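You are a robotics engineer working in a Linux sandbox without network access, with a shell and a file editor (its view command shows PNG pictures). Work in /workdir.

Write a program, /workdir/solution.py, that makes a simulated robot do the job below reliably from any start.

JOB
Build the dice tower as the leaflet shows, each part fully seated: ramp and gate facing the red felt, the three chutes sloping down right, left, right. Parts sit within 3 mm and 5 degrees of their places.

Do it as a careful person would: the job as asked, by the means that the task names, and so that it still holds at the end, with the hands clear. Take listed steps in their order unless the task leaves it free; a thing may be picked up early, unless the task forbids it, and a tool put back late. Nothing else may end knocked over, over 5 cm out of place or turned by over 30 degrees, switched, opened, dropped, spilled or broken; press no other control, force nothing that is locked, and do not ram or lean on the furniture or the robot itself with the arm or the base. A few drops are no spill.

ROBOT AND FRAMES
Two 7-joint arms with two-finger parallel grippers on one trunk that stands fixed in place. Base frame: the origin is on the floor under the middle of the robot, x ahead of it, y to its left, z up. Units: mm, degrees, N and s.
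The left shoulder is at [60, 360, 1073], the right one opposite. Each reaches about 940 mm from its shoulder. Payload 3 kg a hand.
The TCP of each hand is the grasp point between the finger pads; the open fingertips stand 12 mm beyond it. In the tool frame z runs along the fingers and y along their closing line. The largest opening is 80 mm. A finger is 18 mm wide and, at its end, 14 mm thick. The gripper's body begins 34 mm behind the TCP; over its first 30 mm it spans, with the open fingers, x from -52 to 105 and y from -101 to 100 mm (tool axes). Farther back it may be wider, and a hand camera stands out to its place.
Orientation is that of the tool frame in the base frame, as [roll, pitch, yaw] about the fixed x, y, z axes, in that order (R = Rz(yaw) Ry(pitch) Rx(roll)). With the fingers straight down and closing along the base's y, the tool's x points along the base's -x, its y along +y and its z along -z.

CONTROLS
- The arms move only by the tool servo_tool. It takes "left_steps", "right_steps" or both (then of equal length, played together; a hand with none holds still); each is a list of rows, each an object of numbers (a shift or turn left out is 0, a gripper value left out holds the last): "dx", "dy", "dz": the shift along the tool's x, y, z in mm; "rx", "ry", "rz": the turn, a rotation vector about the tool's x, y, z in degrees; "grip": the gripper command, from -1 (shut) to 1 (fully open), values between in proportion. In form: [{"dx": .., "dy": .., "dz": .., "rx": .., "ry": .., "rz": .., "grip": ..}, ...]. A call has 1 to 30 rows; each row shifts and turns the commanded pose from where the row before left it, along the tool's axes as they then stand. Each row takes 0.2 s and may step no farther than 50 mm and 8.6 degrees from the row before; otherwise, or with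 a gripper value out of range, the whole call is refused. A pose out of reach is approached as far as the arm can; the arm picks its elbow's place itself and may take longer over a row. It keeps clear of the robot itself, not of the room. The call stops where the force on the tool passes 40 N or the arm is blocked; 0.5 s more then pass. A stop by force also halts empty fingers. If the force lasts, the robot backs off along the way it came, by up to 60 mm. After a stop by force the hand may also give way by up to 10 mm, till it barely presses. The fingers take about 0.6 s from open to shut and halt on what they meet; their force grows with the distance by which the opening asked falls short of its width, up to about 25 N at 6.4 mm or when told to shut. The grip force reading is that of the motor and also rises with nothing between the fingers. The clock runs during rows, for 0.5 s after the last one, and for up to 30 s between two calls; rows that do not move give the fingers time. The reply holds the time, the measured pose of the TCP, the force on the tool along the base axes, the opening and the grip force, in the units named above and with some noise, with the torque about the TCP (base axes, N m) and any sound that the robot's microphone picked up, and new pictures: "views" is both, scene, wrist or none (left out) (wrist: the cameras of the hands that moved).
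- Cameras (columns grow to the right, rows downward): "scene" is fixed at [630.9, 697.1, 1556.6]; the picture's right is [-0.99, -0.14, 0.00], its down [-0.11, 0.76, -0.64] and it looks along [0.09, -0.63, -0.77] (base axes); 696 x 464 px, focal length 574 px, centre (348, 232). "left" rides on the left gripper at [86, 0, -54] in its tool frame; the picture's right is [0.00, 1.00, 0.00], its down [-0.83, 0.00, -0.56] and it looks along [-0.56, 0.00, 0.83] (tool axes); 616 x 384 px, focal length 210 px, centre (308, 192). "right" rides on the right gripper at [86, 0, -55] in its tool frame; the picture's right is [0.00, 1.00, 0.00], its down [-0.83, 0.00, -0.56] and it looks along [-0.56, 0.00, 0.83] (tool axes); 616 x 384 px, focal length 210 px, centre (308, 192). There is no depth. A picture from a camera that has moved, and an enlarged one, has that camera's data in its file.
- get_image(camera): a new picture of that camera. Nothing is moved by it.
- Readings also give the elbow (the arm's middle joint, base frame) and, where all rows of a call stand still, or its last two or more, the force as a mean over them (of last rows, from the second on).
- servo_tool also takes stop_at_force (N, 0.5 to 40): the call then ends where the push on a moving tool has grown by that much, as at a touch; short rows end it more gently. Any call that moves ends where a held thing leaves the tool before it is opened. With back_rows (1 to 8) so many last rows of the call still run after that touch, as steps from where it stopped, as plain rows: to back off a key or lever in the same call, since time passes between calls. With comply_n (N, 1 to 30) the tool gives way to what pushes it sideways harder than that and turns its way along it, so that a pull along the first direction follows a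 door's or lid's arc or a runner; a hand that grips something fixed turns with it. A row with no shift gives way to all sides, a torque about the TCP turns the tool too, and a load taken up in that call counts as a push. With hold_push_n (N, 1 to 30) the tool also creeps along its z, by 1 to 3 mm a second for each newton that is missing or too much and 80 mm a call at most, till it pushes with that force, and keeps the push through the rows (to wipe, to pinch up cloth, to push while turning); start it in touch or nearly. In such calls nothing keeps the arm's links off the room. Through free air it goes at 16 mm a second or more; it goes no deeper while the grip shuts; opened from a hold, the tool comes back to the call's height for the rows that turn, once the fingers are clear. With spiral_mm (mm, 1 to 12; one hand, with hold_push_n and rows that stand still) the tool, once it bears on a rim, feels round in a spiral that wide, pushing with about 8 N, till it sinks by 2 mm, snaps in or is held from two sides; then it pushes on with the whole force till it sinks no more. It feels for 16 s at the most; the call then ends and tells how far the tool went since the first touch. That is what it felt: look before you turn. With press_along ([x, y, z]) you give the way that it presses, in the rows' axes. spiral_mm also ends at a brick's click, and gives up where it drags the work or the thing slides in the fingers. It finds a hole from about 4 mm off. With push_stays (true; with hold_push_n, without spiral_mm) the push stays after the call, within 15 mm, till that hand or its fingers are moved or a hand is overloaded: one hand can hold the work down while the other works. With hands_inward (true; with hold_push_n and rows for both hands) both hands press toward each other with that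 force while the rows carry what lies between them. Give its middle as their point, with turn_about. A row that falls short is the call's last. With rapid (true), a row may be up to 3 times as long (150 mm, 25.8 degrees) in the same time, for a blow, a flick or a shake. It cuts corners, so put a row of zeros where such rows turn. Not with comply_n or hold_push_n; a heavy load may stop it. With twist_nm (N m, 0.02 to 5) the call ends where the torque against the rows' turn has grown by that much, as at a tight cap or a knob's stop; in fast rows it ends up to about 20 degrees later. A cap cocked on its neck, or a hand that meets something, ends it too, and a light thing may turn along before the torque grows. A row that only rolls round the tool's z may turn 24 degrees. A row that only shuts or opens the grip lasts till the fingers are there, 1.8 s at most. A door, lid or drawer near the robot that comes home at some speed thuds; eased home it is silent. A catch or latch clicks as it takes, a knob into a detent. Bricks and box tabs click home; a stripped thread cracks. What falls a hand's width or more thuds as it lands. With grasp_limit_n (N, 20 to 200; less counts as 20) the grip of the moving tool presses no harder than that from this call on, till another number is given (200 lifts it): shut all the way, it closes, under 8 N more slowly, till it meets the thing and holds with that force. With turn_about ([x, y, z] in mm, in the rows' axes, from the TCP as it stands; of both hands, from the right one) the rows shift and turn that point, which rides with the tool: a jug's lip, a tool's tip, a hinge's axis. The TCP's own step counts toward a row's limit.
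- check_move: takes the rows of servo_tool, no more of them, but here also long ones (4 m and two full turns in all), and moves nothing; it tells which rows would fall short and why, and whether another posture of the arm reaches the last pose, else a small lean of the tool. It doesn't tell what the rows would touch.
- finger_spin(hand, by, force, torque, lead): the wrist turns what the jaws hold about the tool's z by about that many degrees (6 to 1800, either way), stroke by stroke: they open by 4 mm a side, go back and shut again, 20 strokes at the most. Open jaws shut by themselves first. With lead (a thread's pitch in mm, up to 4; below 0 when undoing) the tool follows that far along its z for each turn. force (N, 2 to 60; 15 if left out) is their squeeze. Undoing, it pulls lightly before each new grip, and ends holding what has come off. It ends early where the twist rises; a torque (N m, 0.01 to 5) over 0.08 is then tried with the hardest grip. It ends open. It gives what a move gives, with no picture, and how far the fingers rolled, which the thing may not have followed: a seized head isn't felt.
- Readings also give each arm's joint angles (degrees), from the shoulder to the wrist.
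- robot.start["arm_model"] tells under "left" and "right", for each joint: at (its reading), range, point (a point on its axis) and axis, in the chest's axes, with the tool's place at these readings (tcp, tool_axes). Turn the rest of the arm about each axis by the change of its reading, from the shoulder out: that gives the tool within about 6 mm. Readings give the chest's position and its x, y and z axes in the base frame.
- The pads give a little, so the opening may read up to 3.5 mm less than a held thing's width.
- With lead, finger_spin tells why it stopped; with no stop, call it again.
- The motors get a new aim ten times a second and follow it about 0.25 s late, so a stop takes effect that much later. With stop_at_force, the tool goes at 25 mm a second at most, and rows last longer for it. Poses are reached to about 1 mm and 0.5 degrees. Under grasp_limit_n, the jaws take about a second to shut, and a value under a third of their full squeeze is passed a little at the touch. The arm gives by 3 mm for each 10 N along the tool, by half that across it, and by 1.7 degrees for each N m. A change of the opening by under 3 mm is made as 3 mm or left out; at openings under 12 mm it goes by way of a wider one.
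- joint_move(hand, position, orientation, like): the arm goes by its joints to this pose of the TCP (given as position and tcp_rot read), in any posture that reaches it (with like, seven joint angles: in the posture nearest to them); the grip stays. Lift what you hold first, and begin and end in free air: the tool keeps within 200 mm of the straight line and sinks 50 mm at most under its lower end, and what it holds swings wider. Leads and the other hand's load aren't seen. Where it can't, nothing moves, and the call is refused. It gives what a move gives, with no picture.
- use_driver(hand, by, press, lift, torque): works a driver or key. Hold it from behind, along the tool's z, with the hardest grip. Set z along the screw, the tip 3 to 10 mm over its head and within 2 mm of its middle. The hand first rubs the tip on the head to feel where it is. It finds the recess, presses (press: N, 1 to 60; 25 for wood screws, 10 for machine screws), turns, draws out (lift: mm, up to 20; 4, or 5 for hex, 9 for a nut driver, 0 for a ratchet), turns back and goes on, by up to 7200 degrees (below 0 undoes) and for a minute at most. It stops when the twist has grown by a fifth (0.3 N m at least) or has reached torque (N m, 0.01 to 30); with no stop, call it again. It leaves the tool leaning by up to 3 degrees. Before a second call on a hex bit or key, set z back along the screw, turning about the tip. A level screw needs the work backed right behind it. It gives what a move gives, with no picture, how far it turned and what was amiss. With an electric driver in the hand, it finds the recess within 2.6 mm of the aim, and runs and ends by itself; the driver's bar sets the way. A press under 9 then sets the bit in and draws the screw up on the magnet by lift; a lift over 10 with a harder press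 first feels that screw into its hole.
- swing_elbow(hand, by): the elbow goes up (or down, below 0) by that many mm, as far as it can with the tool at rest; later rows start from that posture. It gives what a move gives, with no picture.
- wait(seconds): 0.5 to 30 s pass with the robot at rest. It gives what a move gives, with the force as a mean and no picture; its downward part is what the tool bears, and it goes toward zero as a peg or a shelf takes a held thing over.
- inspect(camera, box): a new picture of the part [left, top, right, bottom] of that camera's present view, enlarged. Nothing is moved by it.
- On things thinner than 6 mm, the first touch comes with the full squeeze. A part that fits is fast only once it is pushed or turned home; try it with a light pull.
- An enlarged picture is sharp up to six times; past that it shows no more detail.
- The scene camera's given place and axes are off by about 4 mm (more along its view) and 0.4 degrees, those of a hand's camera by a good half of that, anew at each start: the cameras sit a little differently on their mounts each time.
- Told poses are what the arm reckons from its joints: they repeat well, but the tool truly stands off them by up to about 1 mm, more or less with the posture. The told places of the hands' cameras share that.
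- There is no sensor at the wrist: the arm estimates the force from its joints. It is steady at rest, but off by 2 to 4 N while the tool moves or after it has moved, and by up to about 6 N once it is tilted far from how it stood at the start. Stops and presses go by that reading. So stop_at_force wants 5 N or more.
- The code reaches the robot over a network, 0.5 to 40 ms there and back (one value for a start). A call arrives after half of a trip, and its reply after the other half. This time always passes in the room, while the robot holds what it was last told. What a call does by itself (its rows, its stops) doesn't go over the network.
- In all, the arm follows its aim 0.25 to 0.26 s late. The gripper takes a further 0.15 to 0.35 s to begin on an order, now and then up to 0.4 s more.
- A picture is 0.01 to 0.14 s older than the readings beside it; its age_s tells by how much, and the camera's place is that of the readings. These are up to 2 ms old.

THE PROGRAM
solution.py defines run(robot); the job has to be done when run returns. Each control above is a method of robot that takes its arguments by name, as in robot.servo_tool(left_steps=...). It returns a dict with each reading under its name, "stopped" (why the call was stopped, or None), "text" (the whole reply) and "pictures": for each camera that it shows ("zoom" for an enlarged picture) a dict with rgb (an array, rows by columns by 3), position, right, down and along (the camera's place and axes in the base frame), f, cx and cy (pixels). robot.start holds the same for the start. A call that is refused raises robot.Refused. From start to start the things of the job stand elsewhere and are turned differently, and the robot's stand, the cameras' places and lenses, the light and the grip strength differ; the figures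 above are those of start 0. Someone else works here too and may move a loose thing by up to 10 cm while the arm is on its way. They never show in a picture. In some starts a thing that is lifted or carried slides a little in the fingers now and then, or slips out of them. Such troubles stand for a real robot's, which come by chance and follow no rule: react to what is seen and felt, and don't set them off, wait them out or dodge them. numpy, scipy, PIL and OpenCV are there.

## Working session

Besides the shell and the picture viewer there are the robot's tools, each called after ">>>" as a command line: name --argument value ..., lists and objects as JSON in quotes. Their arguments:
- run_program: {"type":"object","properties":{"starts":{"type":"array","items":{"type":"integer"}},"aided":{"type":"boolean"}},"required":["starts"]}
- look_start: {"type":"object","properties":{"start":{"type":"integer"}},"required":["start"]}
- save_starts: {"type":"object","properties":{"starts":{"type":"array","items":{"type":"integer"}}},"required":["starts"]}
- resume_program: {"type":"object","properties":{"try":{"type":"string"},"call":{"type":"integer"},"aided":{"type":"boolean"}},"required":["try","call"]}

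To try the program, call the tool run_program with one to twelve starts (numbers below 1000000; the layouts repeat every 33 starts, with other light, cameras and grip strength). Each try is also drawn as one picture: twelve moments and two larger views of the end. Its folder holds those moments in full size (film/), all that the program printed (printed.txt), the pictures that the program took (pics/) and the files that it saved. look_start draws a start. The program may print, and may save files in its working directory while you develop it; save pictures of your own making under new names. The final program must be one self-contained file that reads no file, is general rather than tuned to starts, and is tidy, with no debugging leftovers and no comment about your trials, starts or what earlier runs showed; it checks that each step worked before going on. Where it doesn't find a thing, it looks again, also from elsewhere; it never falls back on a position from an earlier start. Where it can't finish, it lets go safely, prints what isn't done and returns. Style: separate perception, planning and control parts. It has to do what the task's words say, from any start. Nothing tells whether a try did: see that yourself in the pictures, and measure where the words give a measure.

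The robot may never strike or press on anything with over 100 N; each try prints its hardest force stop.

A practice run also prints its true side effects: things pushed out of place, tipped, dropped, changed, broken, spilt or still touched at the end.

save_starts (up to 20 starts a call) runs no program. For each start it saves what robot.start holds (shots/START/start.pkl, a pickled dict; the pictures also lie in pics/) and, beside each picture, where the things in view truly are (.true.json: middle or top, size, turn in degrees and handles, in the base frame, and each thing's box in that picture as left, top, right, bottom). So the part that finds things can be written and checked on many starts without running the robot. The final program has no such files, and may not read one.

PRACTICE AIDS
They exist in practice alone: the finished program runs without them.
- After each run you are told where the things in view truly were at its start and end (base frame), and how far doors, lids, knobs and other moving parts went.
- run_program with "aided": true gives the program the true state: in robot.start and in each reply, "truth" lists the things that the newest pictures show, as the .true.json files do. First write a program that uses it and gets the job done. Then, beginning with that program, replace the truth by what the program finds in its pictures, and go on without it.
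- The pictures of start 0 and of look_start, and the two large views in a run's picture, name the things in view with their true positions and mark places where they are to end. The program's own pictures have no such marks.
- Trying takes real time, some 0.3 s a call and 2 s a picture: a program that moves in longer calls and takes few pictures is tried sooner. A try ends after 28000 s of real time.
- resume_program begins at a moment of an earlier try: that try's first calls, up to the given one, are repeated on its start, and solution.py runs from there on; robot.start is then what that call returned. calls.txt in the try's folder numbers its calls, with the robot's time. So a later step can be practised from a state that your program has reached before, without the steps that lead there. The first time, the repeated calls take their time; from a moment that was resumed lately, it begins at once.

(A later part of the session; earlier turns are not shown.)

```bash
cd /workdir; cat src/f_plan.py
```

```text
from e_arm import *
#--


# ======================================================================================
# Planning: room for the hand
# ======================================================================================

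FINGER_MARGIN, PALM_MARGIN, TRAVEL_MARGIN = (1, 1.0), (7, 3.5), (14, 13.0)  # sideways and upward
FINGER_SLACK = 4.5  # the least gap on each side of a part when the fingers stand open round it
SAG = 20.0  # how far a carried part can slide down and still hang in the fingers


def wireframe(boxes, spacing):
    """Points along the edges of boxes and down the middle of their fronts."""
    points = []
    for xs, ys, zs in boxes:
        x, y, z = (np.linspace(low, high, int((high - low) / spacing) + 2) for low, high in (xs, ys, zs))
        points += [box(x, ys, zs), box(xs, y, zs), box(xs, ys, z), box([np.mean(xs)], y, zs[1:])]
    return np.unique(np.vstack(points), axis=0)


FINGER_POINTS, PALM_POINTS = wireframe(FINGER, 5), wireframe(PALM, 16)


def carried(tools, points):
    """Points of the tool frame, in the base frame for each of the tool's poses."""
    return points @ np.swapaxes(tools[:, :3, :3], 1, 2) + tools[:, None, :3, 3]


def finger_points(tools, openings):
    sideways = np.asarray(openings, float)[..., None, None] / 2 * tools[:, None, :3, 1]
    return np.concatenate([carried(tools, FINGER_POINTS * [1, side, 1]) + side * sideways for side in (-1, 1)], 1)


def grip_room(relief, tools, widths, slack):
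    """The hand's headroom when it comes in with that slack at each side of a part and closes on it."""
    rooms = [relief.headroom(finger_points(tools, widths), FINGER_MARGIN)]
    for poses in (tools, drawn_out(tools, 25)):
        rooms += [relief.headroom(finger_points(poses, widths + 2 * slack), FINGER_MARGIN),
                  relief.headroom(carried(poses, PALM_POINTS), PALM_MARGIN)]
    return np.min(rooms, 0)


def roomy_opening(relief, tool, width):
    """An opening that leaves about as much room inside the fingers as outside."""
    slacks = np.arange(FINGER_SLACK, 20, 1.5)
    room = grip_room(relief, np.array([tool] * len(slacks)), np.full(len(slacks), width), slacks)
    free = slacks[np.cumprod(room >= min(room[0], 0)).sum() - 1]
    return min(width + 2 * np.clip(free / 2 + 1, FINGER_SLACK, min(width, 10)), FULL_OPENING)


def travel_room(relief, reach, tools, opening, load):
    points = [finger_points(tools, opening), carried(tools, PALM_POINTS), carried(tools, load) - SAG * UP,
              reach.posture(tools).underside()]
    return relief.headroom(np.concatenate(points, 1), TRAVEL_MARGIN)


def ways_over(relief, reach, first, last, opening, load):
    """For each way to spin the tool, the legs of the lowest way between two poses that clears everything."""
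    for spin in reach.spins(first, last):
        tools = swept(first, last, spin)
        raises = np.maximum(-travel_room(relief, reach, tools, opening, load), 0)
        corners = [0]
        while corners[-1] < len(tools) - 1:
            ahead = raises[corners[-1] + 1:] - raises[corners[-1]]
            slopes = ahead / np.arange(1, len(ahead) + 1)
            corners.append(corners[-1] + 1 + np.flatnonzero(slopes > slopes.max() - 0.02)[-1])
        tools[:, 2, 3] += np.interp(np.arange(len(tools)), corners, raises[corners])
        legs = [tools[begin + 1:end + 1] for begin, end in zip(corners, corners[1:])]
        yield [tools[0]] * int(raises[0] > 0) + legs + [last] * int(raises[-1] > 0)


def clear_of(relief, reach, tool, opening):
    """The tool's pose, raised as far as the empty hand needs to travel there."""
    return shift(z=max(-travel_room(relief, reach, tool[None], opening, np.zeros((0, 3)))[0], 0)) @ tool


def slab(middle, half, top):
    return Body(Blocks([box((-half, half), (-half, half), (top - 1, top))]), shift(*middle[:2]))


def travel_relief(world, *without):
    """The relief, with a layer as high as the loose parts all over: one of them may have been moved."""
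    tops = [body.top for body in besides(world.loose, *without) if body.top < world.board.top + 90]
    layer = slab(world.board.middle, 450, max(tops + [world.board.top + SLOT_TOP]) - 5)
    return Relief(world.board, world.things(*without) + [layer])


def survey_relief(world):
    """The relief when no part's place is certain."""
    layers = [slab(world.board.middle, 450, world.board.top + 80)]
    layers += [slab(body.middle, 140, body.top + 45) for body in world.built]
    return Relief(world.board, besides([world.leaflet]) + layers)


# ======================================================================================
# Planning: grasps, and routes of one or more transfers
# ======================================================================================

TRANSFER_COST, AWKWARD = 7.0, 8.0
FIRST_SPOTS, ALL_SPOTS = slice(3), slice(None)
# Ever wider searches for stops on a route: (any way up, which spots, transfers that are bearable without it).
SEARCHES = [(False, FIRST_SPOTS, 2.4), (True, FIRST_SPOTS, 5), (True, ALL_SPOTS, 9)]
NEAR_BARRED = np.c_[np.full((3, 3), 0.13), (16, 16, 90)]  # poses this close to a barred one are barred with it


class Grasps:
    """Every way to hold a shape: the tool's poses in its frame, with their widths and costs."""

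    def __init__(self, shape):
        turns = np.array([turn("y", angle) @ shift(z=-PAD_MIDDLE)
                          for angle in np.arange(0, 360, 2.5 if shape is FENCE else 10)])
        found = []
        for axis, point, width, cost in shape.pinches:
            fingers = -np.eye(3)[2 if axis < 2 else 1]
            for closing in (np.eye(3)[axis], -np.eye(3)[axis]):
                for grasp in pose(np.c_[np.cross(closing, fingers), closing, fingers], point) @ turns:
                    if self._fits(shape, grasp, width):
                        found.append((grasp, width, cost))
        self.poses, self.widths, self.costs = (np.array(column) for column in zip(*found))

    @staticmethod
    def _fits(shape, grasp, width):
        """Whether the part itself leaves room for the palm, and for a finger that goes inside it."""
        if width == WALL and shape.outside(finger_points(grasp[None], width + 2 * FINGER_SLACK)).min() < 1.5:
            return False
        return apply(inverse(grasp), shape.corners)[:, 2].min() > PALM[0][2][1] + 3


class Transfer:
    """One arm takes a part that lies at `source` with a grasp and sets it down at `target`."""

    def __init__(self, hand, grasp, width, source, target):
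        self.hand, self.grasp, self.width, self.source, self.target = hand, grasp, width, source, target
        self.final = False  # whether the target is the part's place in the tower


class Planner:
    """Chooses which part to move next, with which arm and grasp, and where to."""

    def __init__(self, start, world):
        self.world = world
        self.reaches = {hand: Reach(start, hand) for hand in HANDS}
        self.grasps = {shape: Grasps(shape) for shape in {step.shape for step in LEAFLET_STEPS}}
        self.barred = []  # (hand, tool pose) that turned out to be out of reach, blocked or blind

    def next_transfer(self):
        """A body and its next transfer: to its place or nearer to that, or out of the way. None if there is none."""
        world = self.world
        step, *later = LEAFLET_STEPS[len(world.built):]
        added = Body(step.shape, world.place(step))
        finished = [added] + [Body(other.shape, world.place(other)) for other in later if other.shape is not FENCE]
        choices = [body for body in world.loose if body.shape is step.shape]
        routes = {body: self.route(body, added.pose, world.things(body)) for body in choices}
        for body in world.loose:
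            if Relief(world.board, [body]).headroom(apply(added.pose, step.shape.feet)) < -1:  # it lies in the way
                transfer = body in routes and routes[body][1] or self.route_aside(body, finished)
                return (body, transfer) if transfer else None
        if all(transfer is None for _, transfer in routes.values()):
            return self._unblocking(choices, added.pose, finished)
        chosen = min(choices, key=lambda body: routes[body][0] - min(self.pick_cost(body, finished), 2 * AWKWARD))
        for body in world.loose:
            if body is not chosen and self.pick_cost(body, [added], chosen) > AWKWARD + 1:
                transfer = self.pick_cost(body, [], chosen) < AWKWARD + 1 and self.route_aside(body, finished)
                if transfer:
                    return body, transfer
        return chosen, routes[chosen][1]

    def _unblocking(self, choices, goal, finished):
        """A neighbour to move aside so that one of the choices gets a route."""
        for body, other in itertools.product(choices, self.world.loose):
            near = min(np.linalg.norm(other.middle[:2] - point[:2]) for point in (body.middle, goal[:3, 3])) < 130
            if other is not body and near and self.route(body, goal, self.world.things(body, other))[1]:
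                transfer = self.route_aside(other, finished)
                if transfer:
                    return other, transfer
        return None

    def hold_costs(self, relief, tools, widths):
        """For each hand and tool pose, how awkward it is to close or open the fingers there."""
        costs = np.full((len(HANDS), len(tools)), np.inf)
        lean = np.degrees(np.arccos(np.clip(-tools[:, 2, 2], -1, 1)))
        index = np.flatnonzero((lean < 67) & (np.abs(tools[:, 2, 1]) < 0.55))
        index = index[relief.headroom(carried(tools[index], PALM_POINTS[::5]), PALM_MARGIN) > 0]
        for row, hand in enumerate(HANDS):
            posture = self.reaches[hand].posture(tools[index])
            fine = (posture.strain < 1) & (relief.headroom(posture.underside(), TRAVEL_MARGIN) > 0)
            costs[row, index[fine]] = 4 * posture.strain[fine] ** 2
            for barred in (tool for barred_hand, tool in self.barred if barred_hand == hand):
                costs[row, (np.abs(tools - barred)[:, :3] < NEAR_BARRED).all((1, 2))] = np.inf
        index = np.flatnonzero(np.isfinite(costs.min(0)))
        room = grip_room(relief, tools[index], widths[index], FINGER_SLACK)
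        cramped = relief.headroom(carried(tools[index], PALM_POINTS), TRAVEL_MARGIN) < 0
        tightness = np.where(room < 0, np.inf, 2 * np.exp(-np.abs(room)))
        costs[:, index] += tightness + 1.5 * cramped + (lean[index] / 22) ** 1.5
        return costs

    def _priced(self, shape, poses, relief, final=False):
        """Each pose with the costs of all grasps there. A ring is held by one wall only where it lies flat and loose."""
        grasps = self.grasps[shape]
        return [(where, self.hold_costs(relief, where @ grasps.poses, grasps.widths) + grasps.costs / 2
                 + np.where((grasps.widths == WALL) & (final or abs(where[2, 2]) < 0.87), np.inf, 0)) for where in poses]

    def pick_cost(self, body, added, *gone):
        """How awkward it would be to take the body once those are added and those are gone."""
        relief = Relief(self.world.board, self.world.things(body, *gone) + added, body)
        return self._priced(body.shape, [body.pose], relief)[0][1].min()

    def free_spots(self, relief, radius):
        """Places on the board, apart from each other; first those with room round them and in easy reach."""
        board = self.world.board
        places = level_grid(board.middle, 280, 8, board.top).reshape(-1, 3)
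        room = ndimage.distance_transform_edt(relief.heights < board.top + 1)[relief.cells(places)]
        near, far = np.sort([np.hypot(*(places - reach.shoulder).T[:2]) for reach in self.reaches.values()], 0)
        overhang = (self.world.beyond(places) + radius).clip(0)
        worth = np.minimum(room, 85) - 0.25 * (far - 740).clip(0) - (near - 760).clip(0) - 2 * overhang
        worth[(room < radius + 6) | (overhang > radius / 2)] = -np.inf
        spots = []
        while len(spots) < 9 and np.isfinite(worth.max()):
            spots.append(places[worth.argmax()])
            worth[np.linalg.norm(places - spots[-1], axis=1) < 70] = -np.inf
        return spots

    def stops(self, shape, relief, any_way_up, spots=FIRST_SPOTS):
        """Poses at which a part can be set down on the board: upright or, if allowed, on a side that is steady."""
        rests = [rest for rest in shape.rests() if rest[2, 2] > 0.9]
        if any_way_up:
            rests += [rest for rest in shape.rests(30 if shape is FENCE else 9.5) if rest[2, 2] <= 0.9]
        return [shift(*spot) @ turn("z", yaw) @ rest for spot in self.free_spots(relief, shape.radius)[spots]
                for rest in rests for yaw in range(0, 360, 30)]

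    def route(self, body, goal, others):
        """The cost of the best route that brings the body to the goal, and its first transfer."""
        shape, board = body.shape, self.world.board
        if any(body.bears(other) for other in others if other in self.world.loose):
            return np.inf, None
        sources = self._priced(shape, [body.pose @ twin for twin in shape.twins], Relief(board, others, body))
        at_goal = Relief(board, others, Body(shape, goal))
        goals = self._priced(shape, [goal @ twin for twin in shape.twins], at_goal, final=True)
        cost, transfer = self._cheapest(shape, sources, [], goals)
        if all(np.isfinite([costs.min() for _, costs in ends]).any() for ends in (sources, goals)):
            relief = Relief(board, others)
            for any_way_up, spots, bearable in SEARCHES:
                if cost > bearable * TRANSFER_COST:
                    stops = self._priced(shape, self.stops(shape, relief, any_way_up, spots), relief)
                    cost, transfer = self._cheapest(shape, sources, stops, goals)
        if transfer:
            transfer.final = any(transfer.target is where for where, _ in goals)
        return cost, transfer

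    def route_aside(self, body, finished):
        """A transfer to a spot from which the body can be taken however high the tower has grown."""
        others, board = self.world.things(body), self.world.board
        relief = Relief(board, others + finished + [body])
        sources = self._priced(body.shape, [body.pose], Relief(board, others, body))
        for spots in (FIRST_SPOTS, ALL_SPOTS):
            stops = self._priced(body.shape, self.stops(body.shape, relief, body.pose[2, 2] < 0.8, spots), relief)
            transfer = self._cheapest(body.shape, sources, [], stops)[1]
            if transfer:
                return transfer
        return None

    def _cheapest(self, shape, sources, stops, goals):
        """Dijkstra's search over poses of a part; two are linked by a grasp that works at both."""
        grasps, nodes = self.grasps[shape], sources + stops + goals
        holds = np.array([costs.ravel() for _, costs in nodes], np.float32)
        spent = np.r_[np.zeros(len(sources)), np.full(len(stops + goals), np.inf)]
        firsts, done = [None] * len(nodes), np.zeros(len(nodes), bool)
        while True:
            here = np.where(done, np.inf, spent).argmin()
            if done[here] or np.isinf(spent[here]):
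                return np.inf, None
            if here >= len(sources + stops):
                return spent[here], firsts[here]
            done[here] = True
            links = holds + holds[here]
            for there in np.flatnonzero(spent[here] + TRANSFER_COST + links.min(1) < spent):
                spent[there] = spent[here] + TRANSFER_COST + links[there].min()
                row, grasp = divmod(links[there].argmin(), len(grasps.poses))
                firsts[there] = firsts[here] or Transfer(HANDS[row], grasps.poses[grasp], grasps.widths[grasp],
                                                         nodes[here][0], nodes[there][0])

    def resting_place(self, body, hand, grasp, width):
        """The easiest pose at which a hand can set down the part that it holds; failing all, as it hangs."""
        relief = Relief(self.world.board, self.world.things(body))
        places = self.free_spots(relief, body.shape.radius)[FIRST_SPOTS] or [body.middle]
        hanging = [shift(*(place - body.middle)) @ body.pose for place in places]
        hanging = [shift(z=-relief.headroom(apply(where, body.shape.feet))) @ where for where in hanging]
        stops = np.array(hanging + self.stops(body.shape, relief, True))
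        costs = self.hold_costs(relief, stops @ grasp, np.full(len(stops), width))[HANDS.index(hand)]
        return stops[np.argmin(costs + 3 * (stops[:, 2, 2] < 0.9) + 20 * (np.arange(len(stops)) < len(hanging)))]
```

```bash
cd /workdir; cat src/g_act.py src/h_job.py src/z_dev.py src/z_fault.py
```

```text
from f_plan import *
#--


# ======================================================================================
# Control: one arm
# ======================================================================================

class Trouble(Exception):
    """Something is not as the robot believed: it has to look round again."""


class Arm:
    """An arm with its gripper and camera, and the part that it holds."""

    MOST_ROWS = 30

    def __init__(self, robot, hand):
        self.robot, self.hand, self.reading = robot, hand, robot.start
        self.reach, self.camera = Reach(robot.start, hand), Camera()
        self.view = Picture(robot.start["pictures"][hand], self.camera, self.tool, self.opening)
        self.held, self.grasp, self.width = None, None, 0.0

    @property
    def tool(self):
        rotation = Rotation.from_euler("xyz", self.reading[self.hand + "_tcp_rot"], degrees=True)
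        return pose(rotation.as_matrix(), self.reading[self.hand + "_position"])

    @property
    def opening(self):
        return float(self.reading[self.hand + "_grip_width"])

    @property
    def joints(self):
        return np.array(self.reading[self.hand + "_joint angles"])

    @property
    def load(self):
        """Points of the held part, in the tool frame."""
        return apply(inverse(self.grasp), self.held.shape.feet) if self.held else np.zeros((0, 3))

    def _rows(self, legs, step, step_turn, pause):
        """Rows along the legs of a way, with so many rows of rest after each."""
        rows, here = [], self.tool
        for leg in legs:
            for target in evenly(joined([here, leg]), step, step_turn):
                change, here = inverse(here) @ target, target
                values = np.r_[change[:3, 3], Rotation.from_matrix(change[:3, :3]).as_rotvec(degrees=True)]
                rows.append(dict(zip(("dx", "dy", "dz", "rx", "ry", "rz"), values.tolist())))
            rows += [{"dx": 0.0}] * pause
        return rows

    def _play(self, rows, **options):
        self.reading = self.robot.servo_tool(**{self.hand + "_steps": rows}, **options)
        if self.held:
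            self.held.pose = self.tool @ inverse(self.grasp)

    def can_follow(self, legs):
        """Whether the arm says that it can follow the legs. Nothing moves."""
        for step in (40, 70, 120, 250):
            rows = self._rows(legs, step, step / 4, 0)
            if len(rows) <= self.MOST_ROWS:
                break
        try:
            reply = self.robot.check_move(**{self.hand + "_steps": rows})
        except self.robot.Refused:
            return False
        if "every row is in reach" not in reply["text"]: log("  check_move", len(rows), reply["text"][:260])  # DEV
        return "every row is in reach" in reply["text"]

    def follow(self, legs, step, **options):
        """Moves along the legs, so many mm a row. Returns whether nothing stopped it."""
        rows = self._rows(legs, step, 7.5, 1) + [{"dx": 0.0}]
        for part in np.array_split(rows, -(-len(rows) // self.MOST_ROWS)):
            self._play(list(part), **options)
            if self.reading["stopped"]:
                break
        log("   move", self.hand[0], len(rows), twist_between(np.reshape(legs[-1], (-1, 4, 4))[-1], self.tool) * [1, 1, 1, 57.3, 57.3, 57.3], (self.reading["stopped"] or "")[:90], np.array(self.reading[self.hand + "_force"]), self.opening, np.round(self.reading[self.hand + "_joint angles"]).astype(int))
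        if self.held and self.reading["stopped"]:
            self.reading = self.robot.wait(seconds=1)
        if self.held and self.opening < self.width / 2:
            self.held = None
            raise Trouble("a part slipped out of the fingers")
        return not self.reading["stopped"]

    def raise_elbow(self):
        """The elbow wanders as the arm works; the planning counts on it being up."""
        if abs(self.joints[2]) > 25:
            before = self.joints  # DEV
            self.reading = self.robot.swing_elbow(hand=self.hand, by=300)
            log("   elbow", before.round(), self.joints.round(), self.reading["stopped"] or "")

    def unwind(self, tool):
        """Goes by the joints to that pose, in the kind of posture that the arm started in."""
        before = self.joints  # DEV
        orientation = Rotation.from_matrix(tool[:3, :3]).as_euler("xyz", degrees=True)
        self.reading = self.robot.joint_move(hand=self.hand, position=tool[:3, 3].tolist(),
                                             orientation=orientation.tolist(),
                                             like=self.robot.start[self.hand + "_joint angles"])
        log("   unwind", before.round(), self.joints.round(), self.reading["stopped"] or "")

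    def open(self, opening):
        self.held = None
        if abs(opening - self.opening) > 1.5:
            self._play([{"grip": float(np.clip(2 * opening / FULL_OPENING - 1, -1, 1))}])

    def close_on(self, body, width):
        """Shuts the fingers; returns whether they stand as wide as the part should be."""
        self._play([{"grip": -1.0}])
        log("   shut", self.opening, self.reading[self.hand + "_grasp_force"], self.reading["stopped"] or "")
        if -min(7.5, width / 2) < self.opening - width < 2.5:
            self.held, self.grasp, self.width = body, inverse(body.pose) @ self.tool, width
        return self.held is body

    def look(self, point=None, radius=None):
        """A picture of the whole view, or an enlarged one of a ball round the point."""
        if point is None:
            reply, name = self.robot.get_image(camera=self.hand), self.hand
        else:
            view = self.view
            local = apply(inverse(self.tool @ LENS), point)
            slant = np.linalg.norm(local) / max(local[2], 30) ** 2
            half = view.size / 2 * np.clip(2 * radius * view.focal * slant / view.size[1], 1 / 6, 1)
            middle = np.clip(local[:2] / max(local[2], 30) * view.focal + view.centre, half, view.size - half)
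            reply = self.robot.inspect(camera=self.hand, box=np.r_[middle - half, middle + half].astype(int).tolist())
            name = "zoom"
        return Picture(reply["pictures"][name], self.camera, self.tool, self.opening)
from g_act import *
#--


# ======================================================================================
# Control: the job
# ======================================================================================

# Where each camera looks from: its place relative to the board's middle, the hand's yaw and pitch.
STATIONS = {"left": [((-170, 190, 280), 0, 8), ((-10, 300, 270), -90, 15),
                     ((110, 130, 290), -170, 25), ((-170, 0, 210), 0, -15)],
            "right": [((-170, -170, 280), 0, 8), ((-40, -290, 270), 90, 15), ((60, -150, 290), 175, 25)]}
# Where else it looks from when something hasn't been found.
SEARCH_STATIONS = {"left": [((-260, 330, 260), -30, 8), ((60, 340, 260), -140, 20), ((-130, 110, 270), -120, 20)],
                   "right": [((-130, -60, 270), 130, 20), ((20, -340, 260), 130, 20), ((-260, -310, 260), 30, 8)]}
HOVER = SAG + 14
# Where a part is aimed, relative to its place, at each attempt to seat it.
ATTEMPTS = [(0, 0), (0, 0), (0, 0.6), (0, -0.6), (0.6, 0), (-0.6, 0),
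            (0.6, 0.6), (-0.6, -0.6), (-0.6, 0.6), (0.6, -0.6)]
MOST_SURVEYS, MOST_MISSES, MOST_PLANS = 25, 5, 90


class Job:
    def __init__(self, robot):
        self.robot = robot
        self.arms = {hand: Arm(robot, hand) for hand in HANDS}
        self.world = World(None)
        self.planner = Planner(robot.start, self.world)
        self.busy, self.misses, self.plans = None, 0, 0
        self.doubted = []  # where things have seemed to be missing since the last transfer

    # ---- the whole job -----------------------------------------------------------------

    def build(self):
        """Builds the tower; returns whether a last look round has found it complete."""
        for _ in range(MOST_SURVEYS):
            try:
                self.survey()
                if len(self.world.built) == len(LEAFLET_STEPS):
                    return True
                while len(self.world.built) < len(LEAFLET_STEPS) and self.plans < MOST_PLANS:
                    self.next_move()
            except (Trouble, self.robot.Refused) as trouble:
                print("Looking again:", trouble)
                log("TROUBLE", trouble)
                self.let_go()
            if self.misses >= MOST_MISSES or self.plans >= MOST_PLANS:
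                break
        return False

    def next_move(self):
        self.plans += 1
        choice = self.planner.next_transfer()
        if choice is None:
            self.misses += 1
            self.planner.barred.clear()
            raise Trouble("no " + LEAFLET_STEPS[len(self.world.built)].label + " in sight and in reach")
        body, transfer = choice
        arm = self.use(transfer.hand)
        arm.raise_elbow()
        log(LEAFLET_STEPS[len(self.world.built)].label.upper(), body.shape.name, body, transfer.hand, "final" if transfer.final else "aside", transfer.grasp[:3, 3], "lean", round(lean_of(transfer.source @ transfer.grasp @ FINGERS_DOWN)), round(lean_of(transfer.target @ transfer.grasp @ FINGERS_DOWN)), "yaw", round(swing_and_spin(transfer.source @ transfer.grasp)[1]), round(swing_and_spin(transfer.target @ transfer.grasp)[1]))
        if self.in_reach(arm, body, transfer) and self.pick(arm, body, transfer):
            if transfer.final:
                self.seat(arm, LEAFLET_STEPS[len(self.world.built)], transfer.target)
            else:
                self.set_down(arm, transfer.target)
            self.world.adopt_seated()
            self.misses, self.doubted = 0, []

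    def in_reach(self, arm, body, transfer):
        """Asks the arm whether it can make the transfer; if not, the planner is told which end fails."""
        relief, way, here = travel_relief(self.world, body), [], arm.tool
        load = apply(inverse(transfer.grasp), body.shape.feet)
        for where, carrying in ((transfer.source, load[:0]), (transfer.target, load)):
            tool = where @ transfer.grasp
            above = shift(z=HOVER + 15) @ tool
            ways = [way + [joined(legs), tool]
                    for legs in ways_over(relief, arm.reach, here, above, transfer.width, carrying)]
            way, here = next(filter(arm.can_follow, ways), None), tool
            if way is None:
                self.planner.barred.append((arm.hand, tool))
                return False
        return True

    # ---- getting about -----------------------------------------------------------------

    def try_travel(self, arm, goal, relief=None):
        """Moves the hand over everything to the goal. Returns whether the arm got there."""
        relief = relief or travel_relief(self.world, arm.held)
        for _ in range(3):
            ways = ways_over(relief, arm.reach, arm.tool, goal, arm.opening, arm.load)
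            way = next((legs for legs in ways if arm.can_follow([joined(legs)])), None)
            if way is None:
                arm.raise_elbow()
            elif not arm.follow(way, 25 if arm.held else 35):
                raise Trouble("the arm was stopped on its way")
            if np.all(np.less(gap(arm.tool, goal), (4, 3))):
                return True
        return False

    def travel(self, arm, goal):
        if not self.try_travel(arm, goal):
            self.planner.barred.append((arm.hand, goal))
            raise Trouble("the arm can't get there")

    def park(self, arm):
        """Brings the hand back beside the trunk, with the arm in an easy posture."""
        rest = tool_pose(arm.reach.shoulder + [370, 80 * arm.reach.side, 10])
        if gap(arm.tool, rest)[0] < 20:
            return
        arm.raise_elbow()
        if not self.try_travel(arm, rest):
            arm.follow([shift(z=max(rest[2, 3] + 40 - arm.tool[2, 3], 0)) @ arm.tool], 20)
        if np.abs(arm.joints[[0, 2]]).max() > 30 or gap(arm.tool, rest)[0] > 20:
            arm.unwind(rest)

    def use(self, hand):
        """Gets the other arm out of this one's way."""
        if self.busy != hand:
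            self.park(self.arms[HANDS[1 - HANDS.index(hand)]])
            self.busy = hand
        return self.arms[hand]

    def let_go(self):
        """Sets down what a hand still holds: at a free spot if it can get to one, else where it is."""
        arm = self.arms.get(self.busy)
        for tries_left in (3, 2, 1, 0):
            try:
                if arm and arm.held and tries_left:
                    arm.follow([shift(z=25) @ arm.tool], 5)
                    self.set_down(arm, self.planner.resting_place(arm.held, arm.hand, arm.grasp, arm.width))
                elif arm and arm.held:
                    height = arm.held.bottom - self.world.board.top
                    arm.follow([shift(z=-height) @ arm.tool], 4, stop_at_force=7)
                    self.release(arm)
            except (Trouble, self.robot.Refused) as trouble:
                print("While setting down:", trouble)
                log("TROUBLE2", trouble)

    def stand_clear(self):
        for arm in self.arms.values():
            try:
                self.park(arm)
            except (Trouble, self.robot.Refused) as trouble:
                print("The %s arm is not parked: %s" % (arm.hand, trouble))

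    # ---- looking -----------------------------------------------------------------------

    def survey(self):
        """Looks from all round and finds the board, the base, what is built and the loose parts."""
        world = self.world
        if world.board is None:
            self.find_the_board()
        pictures, details = self.go_round()
        balance_on_board(pictures, world)
        if not (find_base_again(pictures, world) if world.base else self.calibrate(pictures, details)):
            self.misses += 1
            raise Trouble("the base is not in sight")
        details.clear()
        self.take_stock(pictures)

    def calibrate(self, pictures, details):
        """Finds the base, and with it how the hands' cameras sit; then the leaflet. Returns whether the base shows."""
        world, cameras = self.world, [arm.camera for arm in self.arms.values()]
        find_board(pictures, world)
        balance_on_board(pictures, world)
        where = find_base(pictures, world)[1]
        if where is None:
            return False
        base = Body(BASE, where)
        score = fit([base], pictures + details, (), doubt(8, (0.3, 0.3, 8)), (5, 3, 1.5, 0.6, 0.6), cameras)
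        log("calibration score", score)
        if score < 0.42:
            for camera in cameras:
                camera.mount = np.eye(4)
            return False
        world.base = base
        find_board(pictures, world)
        world.board.pose[2, 3] = base.pose[2, 3] - 0.5
        world.leaflet = find_leaflet(pictures, world.board)
        log("calibrated", base, world.board, world.leaflet, *[arm.camera.mount[:3, 3] for arm in self.arms.values()])
        return True

    def find_the_board(self):
        """Looks for the board from where the hands are; after a miss, from higher up and farther ahead."""
        if self.misses:
            for arm in self.arms.values():
                arm.follow([tool_pose(arm.tool[:3, 3] + [15, 0, 30], pitch=-8 * self.misses)], 20)
        pictures = [arm.look() for arm in self.arms.values()]
        pictures.append(Picture(self.robot.get_image(camera="scene")["pictures"]["scene"], Camera()))
        for picture in pictures:
            balance_on_room(picture)
        self.world.board = find_board_roughly(pictures)
        if self.world.board is None:
            self.misses += 1
            raise Trouble("the work board is not in sight")

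    def go_round(self):
        """Pictures from all stations and, till the cameras are calibrated, enlarged ones of the base."""
        world, pictures, details = self.world, [], []
        relief = survey_relief(world)
        aside = 25 * min(self.misses, 2) * turn("z", 130 * self.misses)[:3, 0] + 10 * min(self.misses, 3) * UP
        for hand in sorted(HANDS, key=lambda hand: hand != self.busy):
            arm = self.use(hand)
            self.try_travel(arm, clear_of(relief, arm.reach, arm.tool, arm.opening), relief)
            arm.open(FULL_OPENING)
            for lens, yaw, pitch in STATIONS[hand] + SEARCH_STATIONS[hand] * (self.misses > 0):
                tool = arm.reach.viewpoint(world.board.middle + lens + aside, yaw, pitch)
                tool = clear_of(relief, arm.reach, tool, arm.opening)
                if not self.try_travel(arm, tool, relief):
                    self.park(arm)
                    self.try_travel(arm, tool, relief)
                pictures.append(arm.look())
                felt = None if world.base else find_felt(pictures, world.board)
                if felt is not None:
                    details.append(arm.look(felt[:3, 3], 90))
        return pictures, details

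    def take_stock(self, pictures):
        world = self.world
        del world.built[count_standing(world, pictures):]
        steps = LEAFLET_STEPS[len(world.built):]
        hints = [Body(step.shape, shift(z=rise) @ world.place(step))
                 for step in steps[:1] + steps[-1:] for rise in (0, step.entry / 2, step.entry)]
        hints += [Body(body.shape, body.pose) for body in world.loose]
        wanted = [step.shape for step in steps]
        world.loose = find_loose_parts(wanted, pictures, world, 120 + 40 * self.misses, hints) if wanted else []
        world.adopt_seated()
        log("stock", len(world.built), len(world.loose), world.base)

    def look_at_part(self, arm, body, picture=None):
        """Corrects a part's pose from close by. Returns whether it lies the way round that was believed."""
        picture, believed = picture or arm.look(body.middle, body.shape.radius + 6), body.pose
        score = fit([body], [picture], self.world.kit, doubt(2.2, 2.7), (3.5, 1.2, 0.45))
        log("  part", score, twist_between(believed, body.pose) * [1, 1, 1, 57.3, 57.3, 57.3])
        if score < 0.44:
            body.pose = believed
            self.planner.barred.append((arm.hand, arm.tool))
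            raise Trouble("the %s is not where it should be" % body.shape.name)
        take_likeliest(body, [picture], self.world.kit)
        return gap(believed, body.pose)[1] < 45

    def look_at_seated(self, arm, body):
        """Measures a part just let go of; where it isn't plain which way it faces, from other sides too."""
        picture = arm.look(body.middle, 55)
        find_tower_again(self.world, picture)
        self.look_at_part(arm, body, picture)
        for yaw in yaw_of(self.world.base.pose) + np.array([90, -90, 0, 180]):
            if not is_plain(body):
                tool = arm.reach.viewpoint(body.middle + apply(turn("z", yaw), (-100, 0, 150)), yaw, 0)
                if self.try_travel(arm, clear_of(travel_relief(self.world), arm.reach, tool, arm.opening)):
                    self.look_at_part(arm, body)

    def check_surroundings(self, arm):
        """Looks whether things still stand where they did; one that a survey has since borne out is trusted."""
        picture = arm.look()
        for body in besides(self.world.kit, arm.held):
            trusted = any(np.linalg.norm(body.middle - middle) < 4 for middle in self.doubted)
            if not trusted and is_missing(body, [picture], self.world.kit):
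                self.doubted.append(body.middle)
                raise Trouble("the %s has been moved" % body.shape.name)

    def look_at_hand(self, arm, picture=None):
        """Measures how the held part sits in the fingers. Returns whether it could be made out."""
        picture = picture or arm.look(arm.held.middle - SAG / 2 * UP, arm.held.shape.radius + 12)
        seen = find_in_hand(arm.held, picture, self.world.tower)
        arm.grasp = inverse(arm.held.pose) @ arm.tool
        return seen

    def look_at_joint(self, arm, step, radius):
        """Measures the held part and the place for it in one picture."""
        picture = arm.look((arm.held.middle + self.world.place(step)[:3, 3]) / 2, radius)
        if not (self.look_at_hand(arm, picture) and find_tower_again(self.world, picture)):
            self.planner.barred.append((arm.hand, arm.tool))
            raise Trouble("the %s or the place for it doesn't show as expected" % step.label)

    # ---- handling ----------------------------------------------------------------------

    def pick(self, arm, body, transfer):
        """Takes the part and lifts it a little. Returns False if a close look calls for another plan."""
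        world = self.world
        body.pose = transfer.source
        relief = Relief(world.board, world.things(body), body)
        tool = body.pose @ transfer.grasp
        above = body.top - tool[2, 3] + 34
        opening = roomy_opening(relief, tool, transfer.width)
        self.travel(arm, drawn_out(tool, above))
        arm.open(opening)
        self.check_surroundings(arm)
        if not self.look_at_part(arm, body):
            return False
        tool = body.pose @ transfer.grasp
        room = grip_room(relief, tool[None], np.array([transfer.width]), FINGER_SLACK)[0]
        tool = shift(z=np.clip(-room, 0, 5)) @ tool
        arm.follow([drawn_out(tool, above - 8), tool], 5, stop_at_force=9)
        if gap(arm.tool, tool)[0] < 5.5 and arm.close_on(body, transfer.width):
            arm.follow([shift(z=HOVER) @ arm.tool], 6)
            if not self.look_at_hand(arm):
                raise Trouble("the held %s can't be made out" % body.shape.name)
            return True
        arm.open(opening)
        arm.follow([drawn_out(arm.tool, above)], 6)
        self.planner.barred.append((arm.hand, tool))
        raise Trouble("the fingers didn't get hold of the %s" % body.shape.name)

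    def seat(self, arm, step, target):
        """Lowers the held part into its place in the tower, and lets go once it is down."""
        world, body = self.world, arm.held
        twin = inverse(world.place(step)) @ target

        def tool_at(height):
            return world.aim(step) @ shift(*aside, height) @ twin @ arm.grasp

        for aside in ATTEMPTS:
            for _ in range(4):
                self.travel(arm, tool_at(step.entry + HOVER))
                self.look_at_joint(arm, step, 66)
                if not self.has_room(arm, world.aim(step) @ twin):
                    raise Trouble("the %s has shifted too far in the fingers" % body.shape.name)
                if np.all(np.less(gap(arm.tool, tool_at(step.entry + HOVER)), (8, 6))):
                    break
            arm.follow([tool_at(step.entry + 12), tool_at(step.entry + 4)], 4, stop_at_force=9)
            self.look_at_joint(arm, step, 52)
            if np.any(np.greater(gap(arm.tool, tool_at(step.entry + 4)), (3, 3))):
                arm.follow([shift(z=HOVER) @ arm.tool], 5)
                continue
            touched = not arm.follow([tool_at(step.entry + 1.2), tool_at(-0.8)], 1.6, stop_at_force=8)
            if touched and 1.5 <= world.offset(body, step)[2, 3] < step.guided:  # it has entered, but rubs
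                log("  rubs", world.offset(body, step)[:3, 3])
                arm.follow([tool_at(-0.8)], 0.8, stop_at_force=16)
            log("  seat", aside, world.offset(body, step)[:3, 3], yaw_of(world.offset(body, step)), lean_of(world.offset(body, step)))
            if world.offset(body, step)[2, 3] < step.guided:  # pulling it out now could lift the tower along
                self.release(arm)
                self.look_at_seated(arm, body)
                log("  placed", 1.0, world.offset(body, step)[:3, 3], yaw_of(world.offset(body, step)), lean_of(world.offset(body, step)))
                return
            arm.follow([shift(z=step.entry + HOVER - world.offset(body, step)[2, 3]) @ arm.tool], 4)
        raise Trouble("the %s doesn't go in" % step.label)

    def has_room(self, arm, target):
        """Whether the hand has room at the target with the part as it now sits in the fingers."""
        relief = Relief(self.world.board, self.world.things(arm.held), Body(arm.held.shape, target))
        tool = (target @ arm.grasp)[None]
        return grip_room(relief, tool, np.array([arm.width]), 3)[0] > -4 and arm.reach.posture(tool).strain[0] < 1.15

    def set_down(self, arm, target):
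        """Sets the held part down on the board and lets go."""
        body = arm.held
        self.travel(arm, shift(z=HOVER) @ target @ arm.grasp)
        self.look_at_hand(arm)
        if not self.has_room(arm, target):
            target = self.planner.resting_place(body, arm.hand, arm.grasp, arm.width)
            self.travel(arm, shift(z=HOVER) @ target @ arm.grasp)
        if arm.follow([shift(z=12) @ target @ arm.grasp, shift(z=4) @ target @ arm.grasp], 4, stop_at_force=9):
            arm.follow([shift(z=-1.5) @ target @ arm.grasp], 1.6, stop_at_force=7)
        self.release(arm)
        self.look_at_part(arm, body)

    def release(self, arm):
        body, relief = arm.held, Relief(self.world.board, self.world.things(arm.held), arm.held)
        arm.open(roomy_opening(relief, arm.tool, arm.width))
        arm.follow([drawn_out(arm.tool, body.top - arm.tool[2, 3] + 32)], 6)


def run(robot):
    job = Job(robot)
    done = job.build()
    if job.world.board is not None:
        job.stand_clear()
    if not done:
        print("Not done:", ", ".join(step.label for step in LEAFLET_STEPS[len(job.world.built):]) or "the last check")
#--


import pickle, time, traceback
_run, _init = run, Job.__init__
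_JOB = []
def _keep(self, robot):
    _JOB[:] = [self]; _init(self, robot)
Job.__init__ = _keep
def _snap():
    j = _JOB[0]; w = j.world
    b = lambda x: None if x is None else (getattr(x.shape, "name", None) or x.shape.blocks, x.pose.copy(), x.support)
    return dict(board=b(w.board), base=b(w.base), leaflet=b(w.leaflet), built=[b(x) for x in w.built], loose=[b(x) for x in w.loose],
                arms={h: dict(tool=a.tool, opening=a.opening, grasp=a.grasp, width=a.width, held=w.loose.index(a.held) if a.held in w.loose else None,
                              mount=a.camera.mount.copy(), cast=a.camera.cast.copy(), table=a.camera.table.copy()) for h, a in j.arms.items()})
class _Rec:
    def __init__(self, robot):
        self._r, self.start, self.Refused, self.calls, self.snaps = robot, robot.start, robot.Refused, [], {}
    def __getattr__(self, name):
        def call(**k):
            try: r = getattr(self._r, name)(**k)
            except self.Refused as e:
                LOG.append(f"REFUSED {name} {e}"); raise
            if r.get("pictures"): self.snaps[len(self.calls)] = _snap(); LOG.append(f"    #{len(self.calls)} {name}")
            if r.get("truth"): LOG.append("    #truth " + str([(t["name"], t.get("middle"), t.get("turn")) for t in r["truth"]])[:1500])
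            for key in r:
                if "sound" in key or "hear" in key: LOG.append(f"  SOUND {key} {r[key]}")
            self.calls.append((name, k, r))
            return r
        return call
def run(robot):
    rec = _Rec(robot); t0 = time.process_time()
    try: _run(rec)
    except Exception: LOG.append(traceback.format_exc()); print(traceback.format_exc()[-700:])
    LOG.append(f"cpu {time.process_time() - t0:.0f}")
    open("log.txt", "w").write("\n".join(LOG) + "\n")
    pickle.dump((robot.start, rec.calls, rec.snaps), open("calls.pkl", "wb"))
#--


_FAULTS = {606: ("wrongway", 180), 507: ("drop", "first storey", (25, 10, 0)), 479: ("drop", "second chute", (0, -75, -30)),
           441: ("drop", "fence", (10, 35, 0)), 514: ("drop", "crown", (-18, 22, 0)), 534: ("drop", "gatehouse", (12, -25, 0))}
_run2 = run
def run(robot):
    global take_likeliest
    fault = _FAULTS.get(round(robot.start["left_position"][0])) if "truth" in robot.start else None
    LOG.append(f"FAULT {fault}"); state = dict(armed=True)
    if fault and fault[0] == "wrongway":
        real, stock, seated = take_likeliest, Job.take_stock, Job.look_at_seated
        def fake(body, pictures, others):
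            if state["armed"] and state.get("turned") and body.shape is GATEHOUSE: return 1.0
            return real(body, pictures, others)
        def take_stock(self, pictures):
            stock(self, pictures)
            for b in self.world.loose:
                if b.shape is GATEHOUSE and state["armed"]:
                    b.pose = b.pose @ turn("z", fault[1]); b.support = np.array([.004, 0, 0, 0]); state["turned"] = True
        def look_at_seated(self, arm, body):
            if body.shape is GATEHOUSE: state["armed"] = False
            seated(self, arm, body)
        take_likeliest, Job.take_stock, Job.look_at_seated = fake, take_stock, look_at_seated
    if fault and fault[0] == "drop":
        seat = Job.seat
        def faulty(self, arm, step, target):
            if state["armed"] and step.label == fault[1]:
                state["armed"] = False
                off = self.world.base.pose[:3, :3] @ fault[2]
                self.travel(arm, shift(*off[:2], off[2] * 0 + step.entry + HOVER) @ target @ arm.grasp)
                arm.open(80); self.robot.wait(seconds=1.5)
                raise Trouble("injected drop")
            seat(self, arm, step, target)
        Job.seat = faulty
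    _run2(robot)
```

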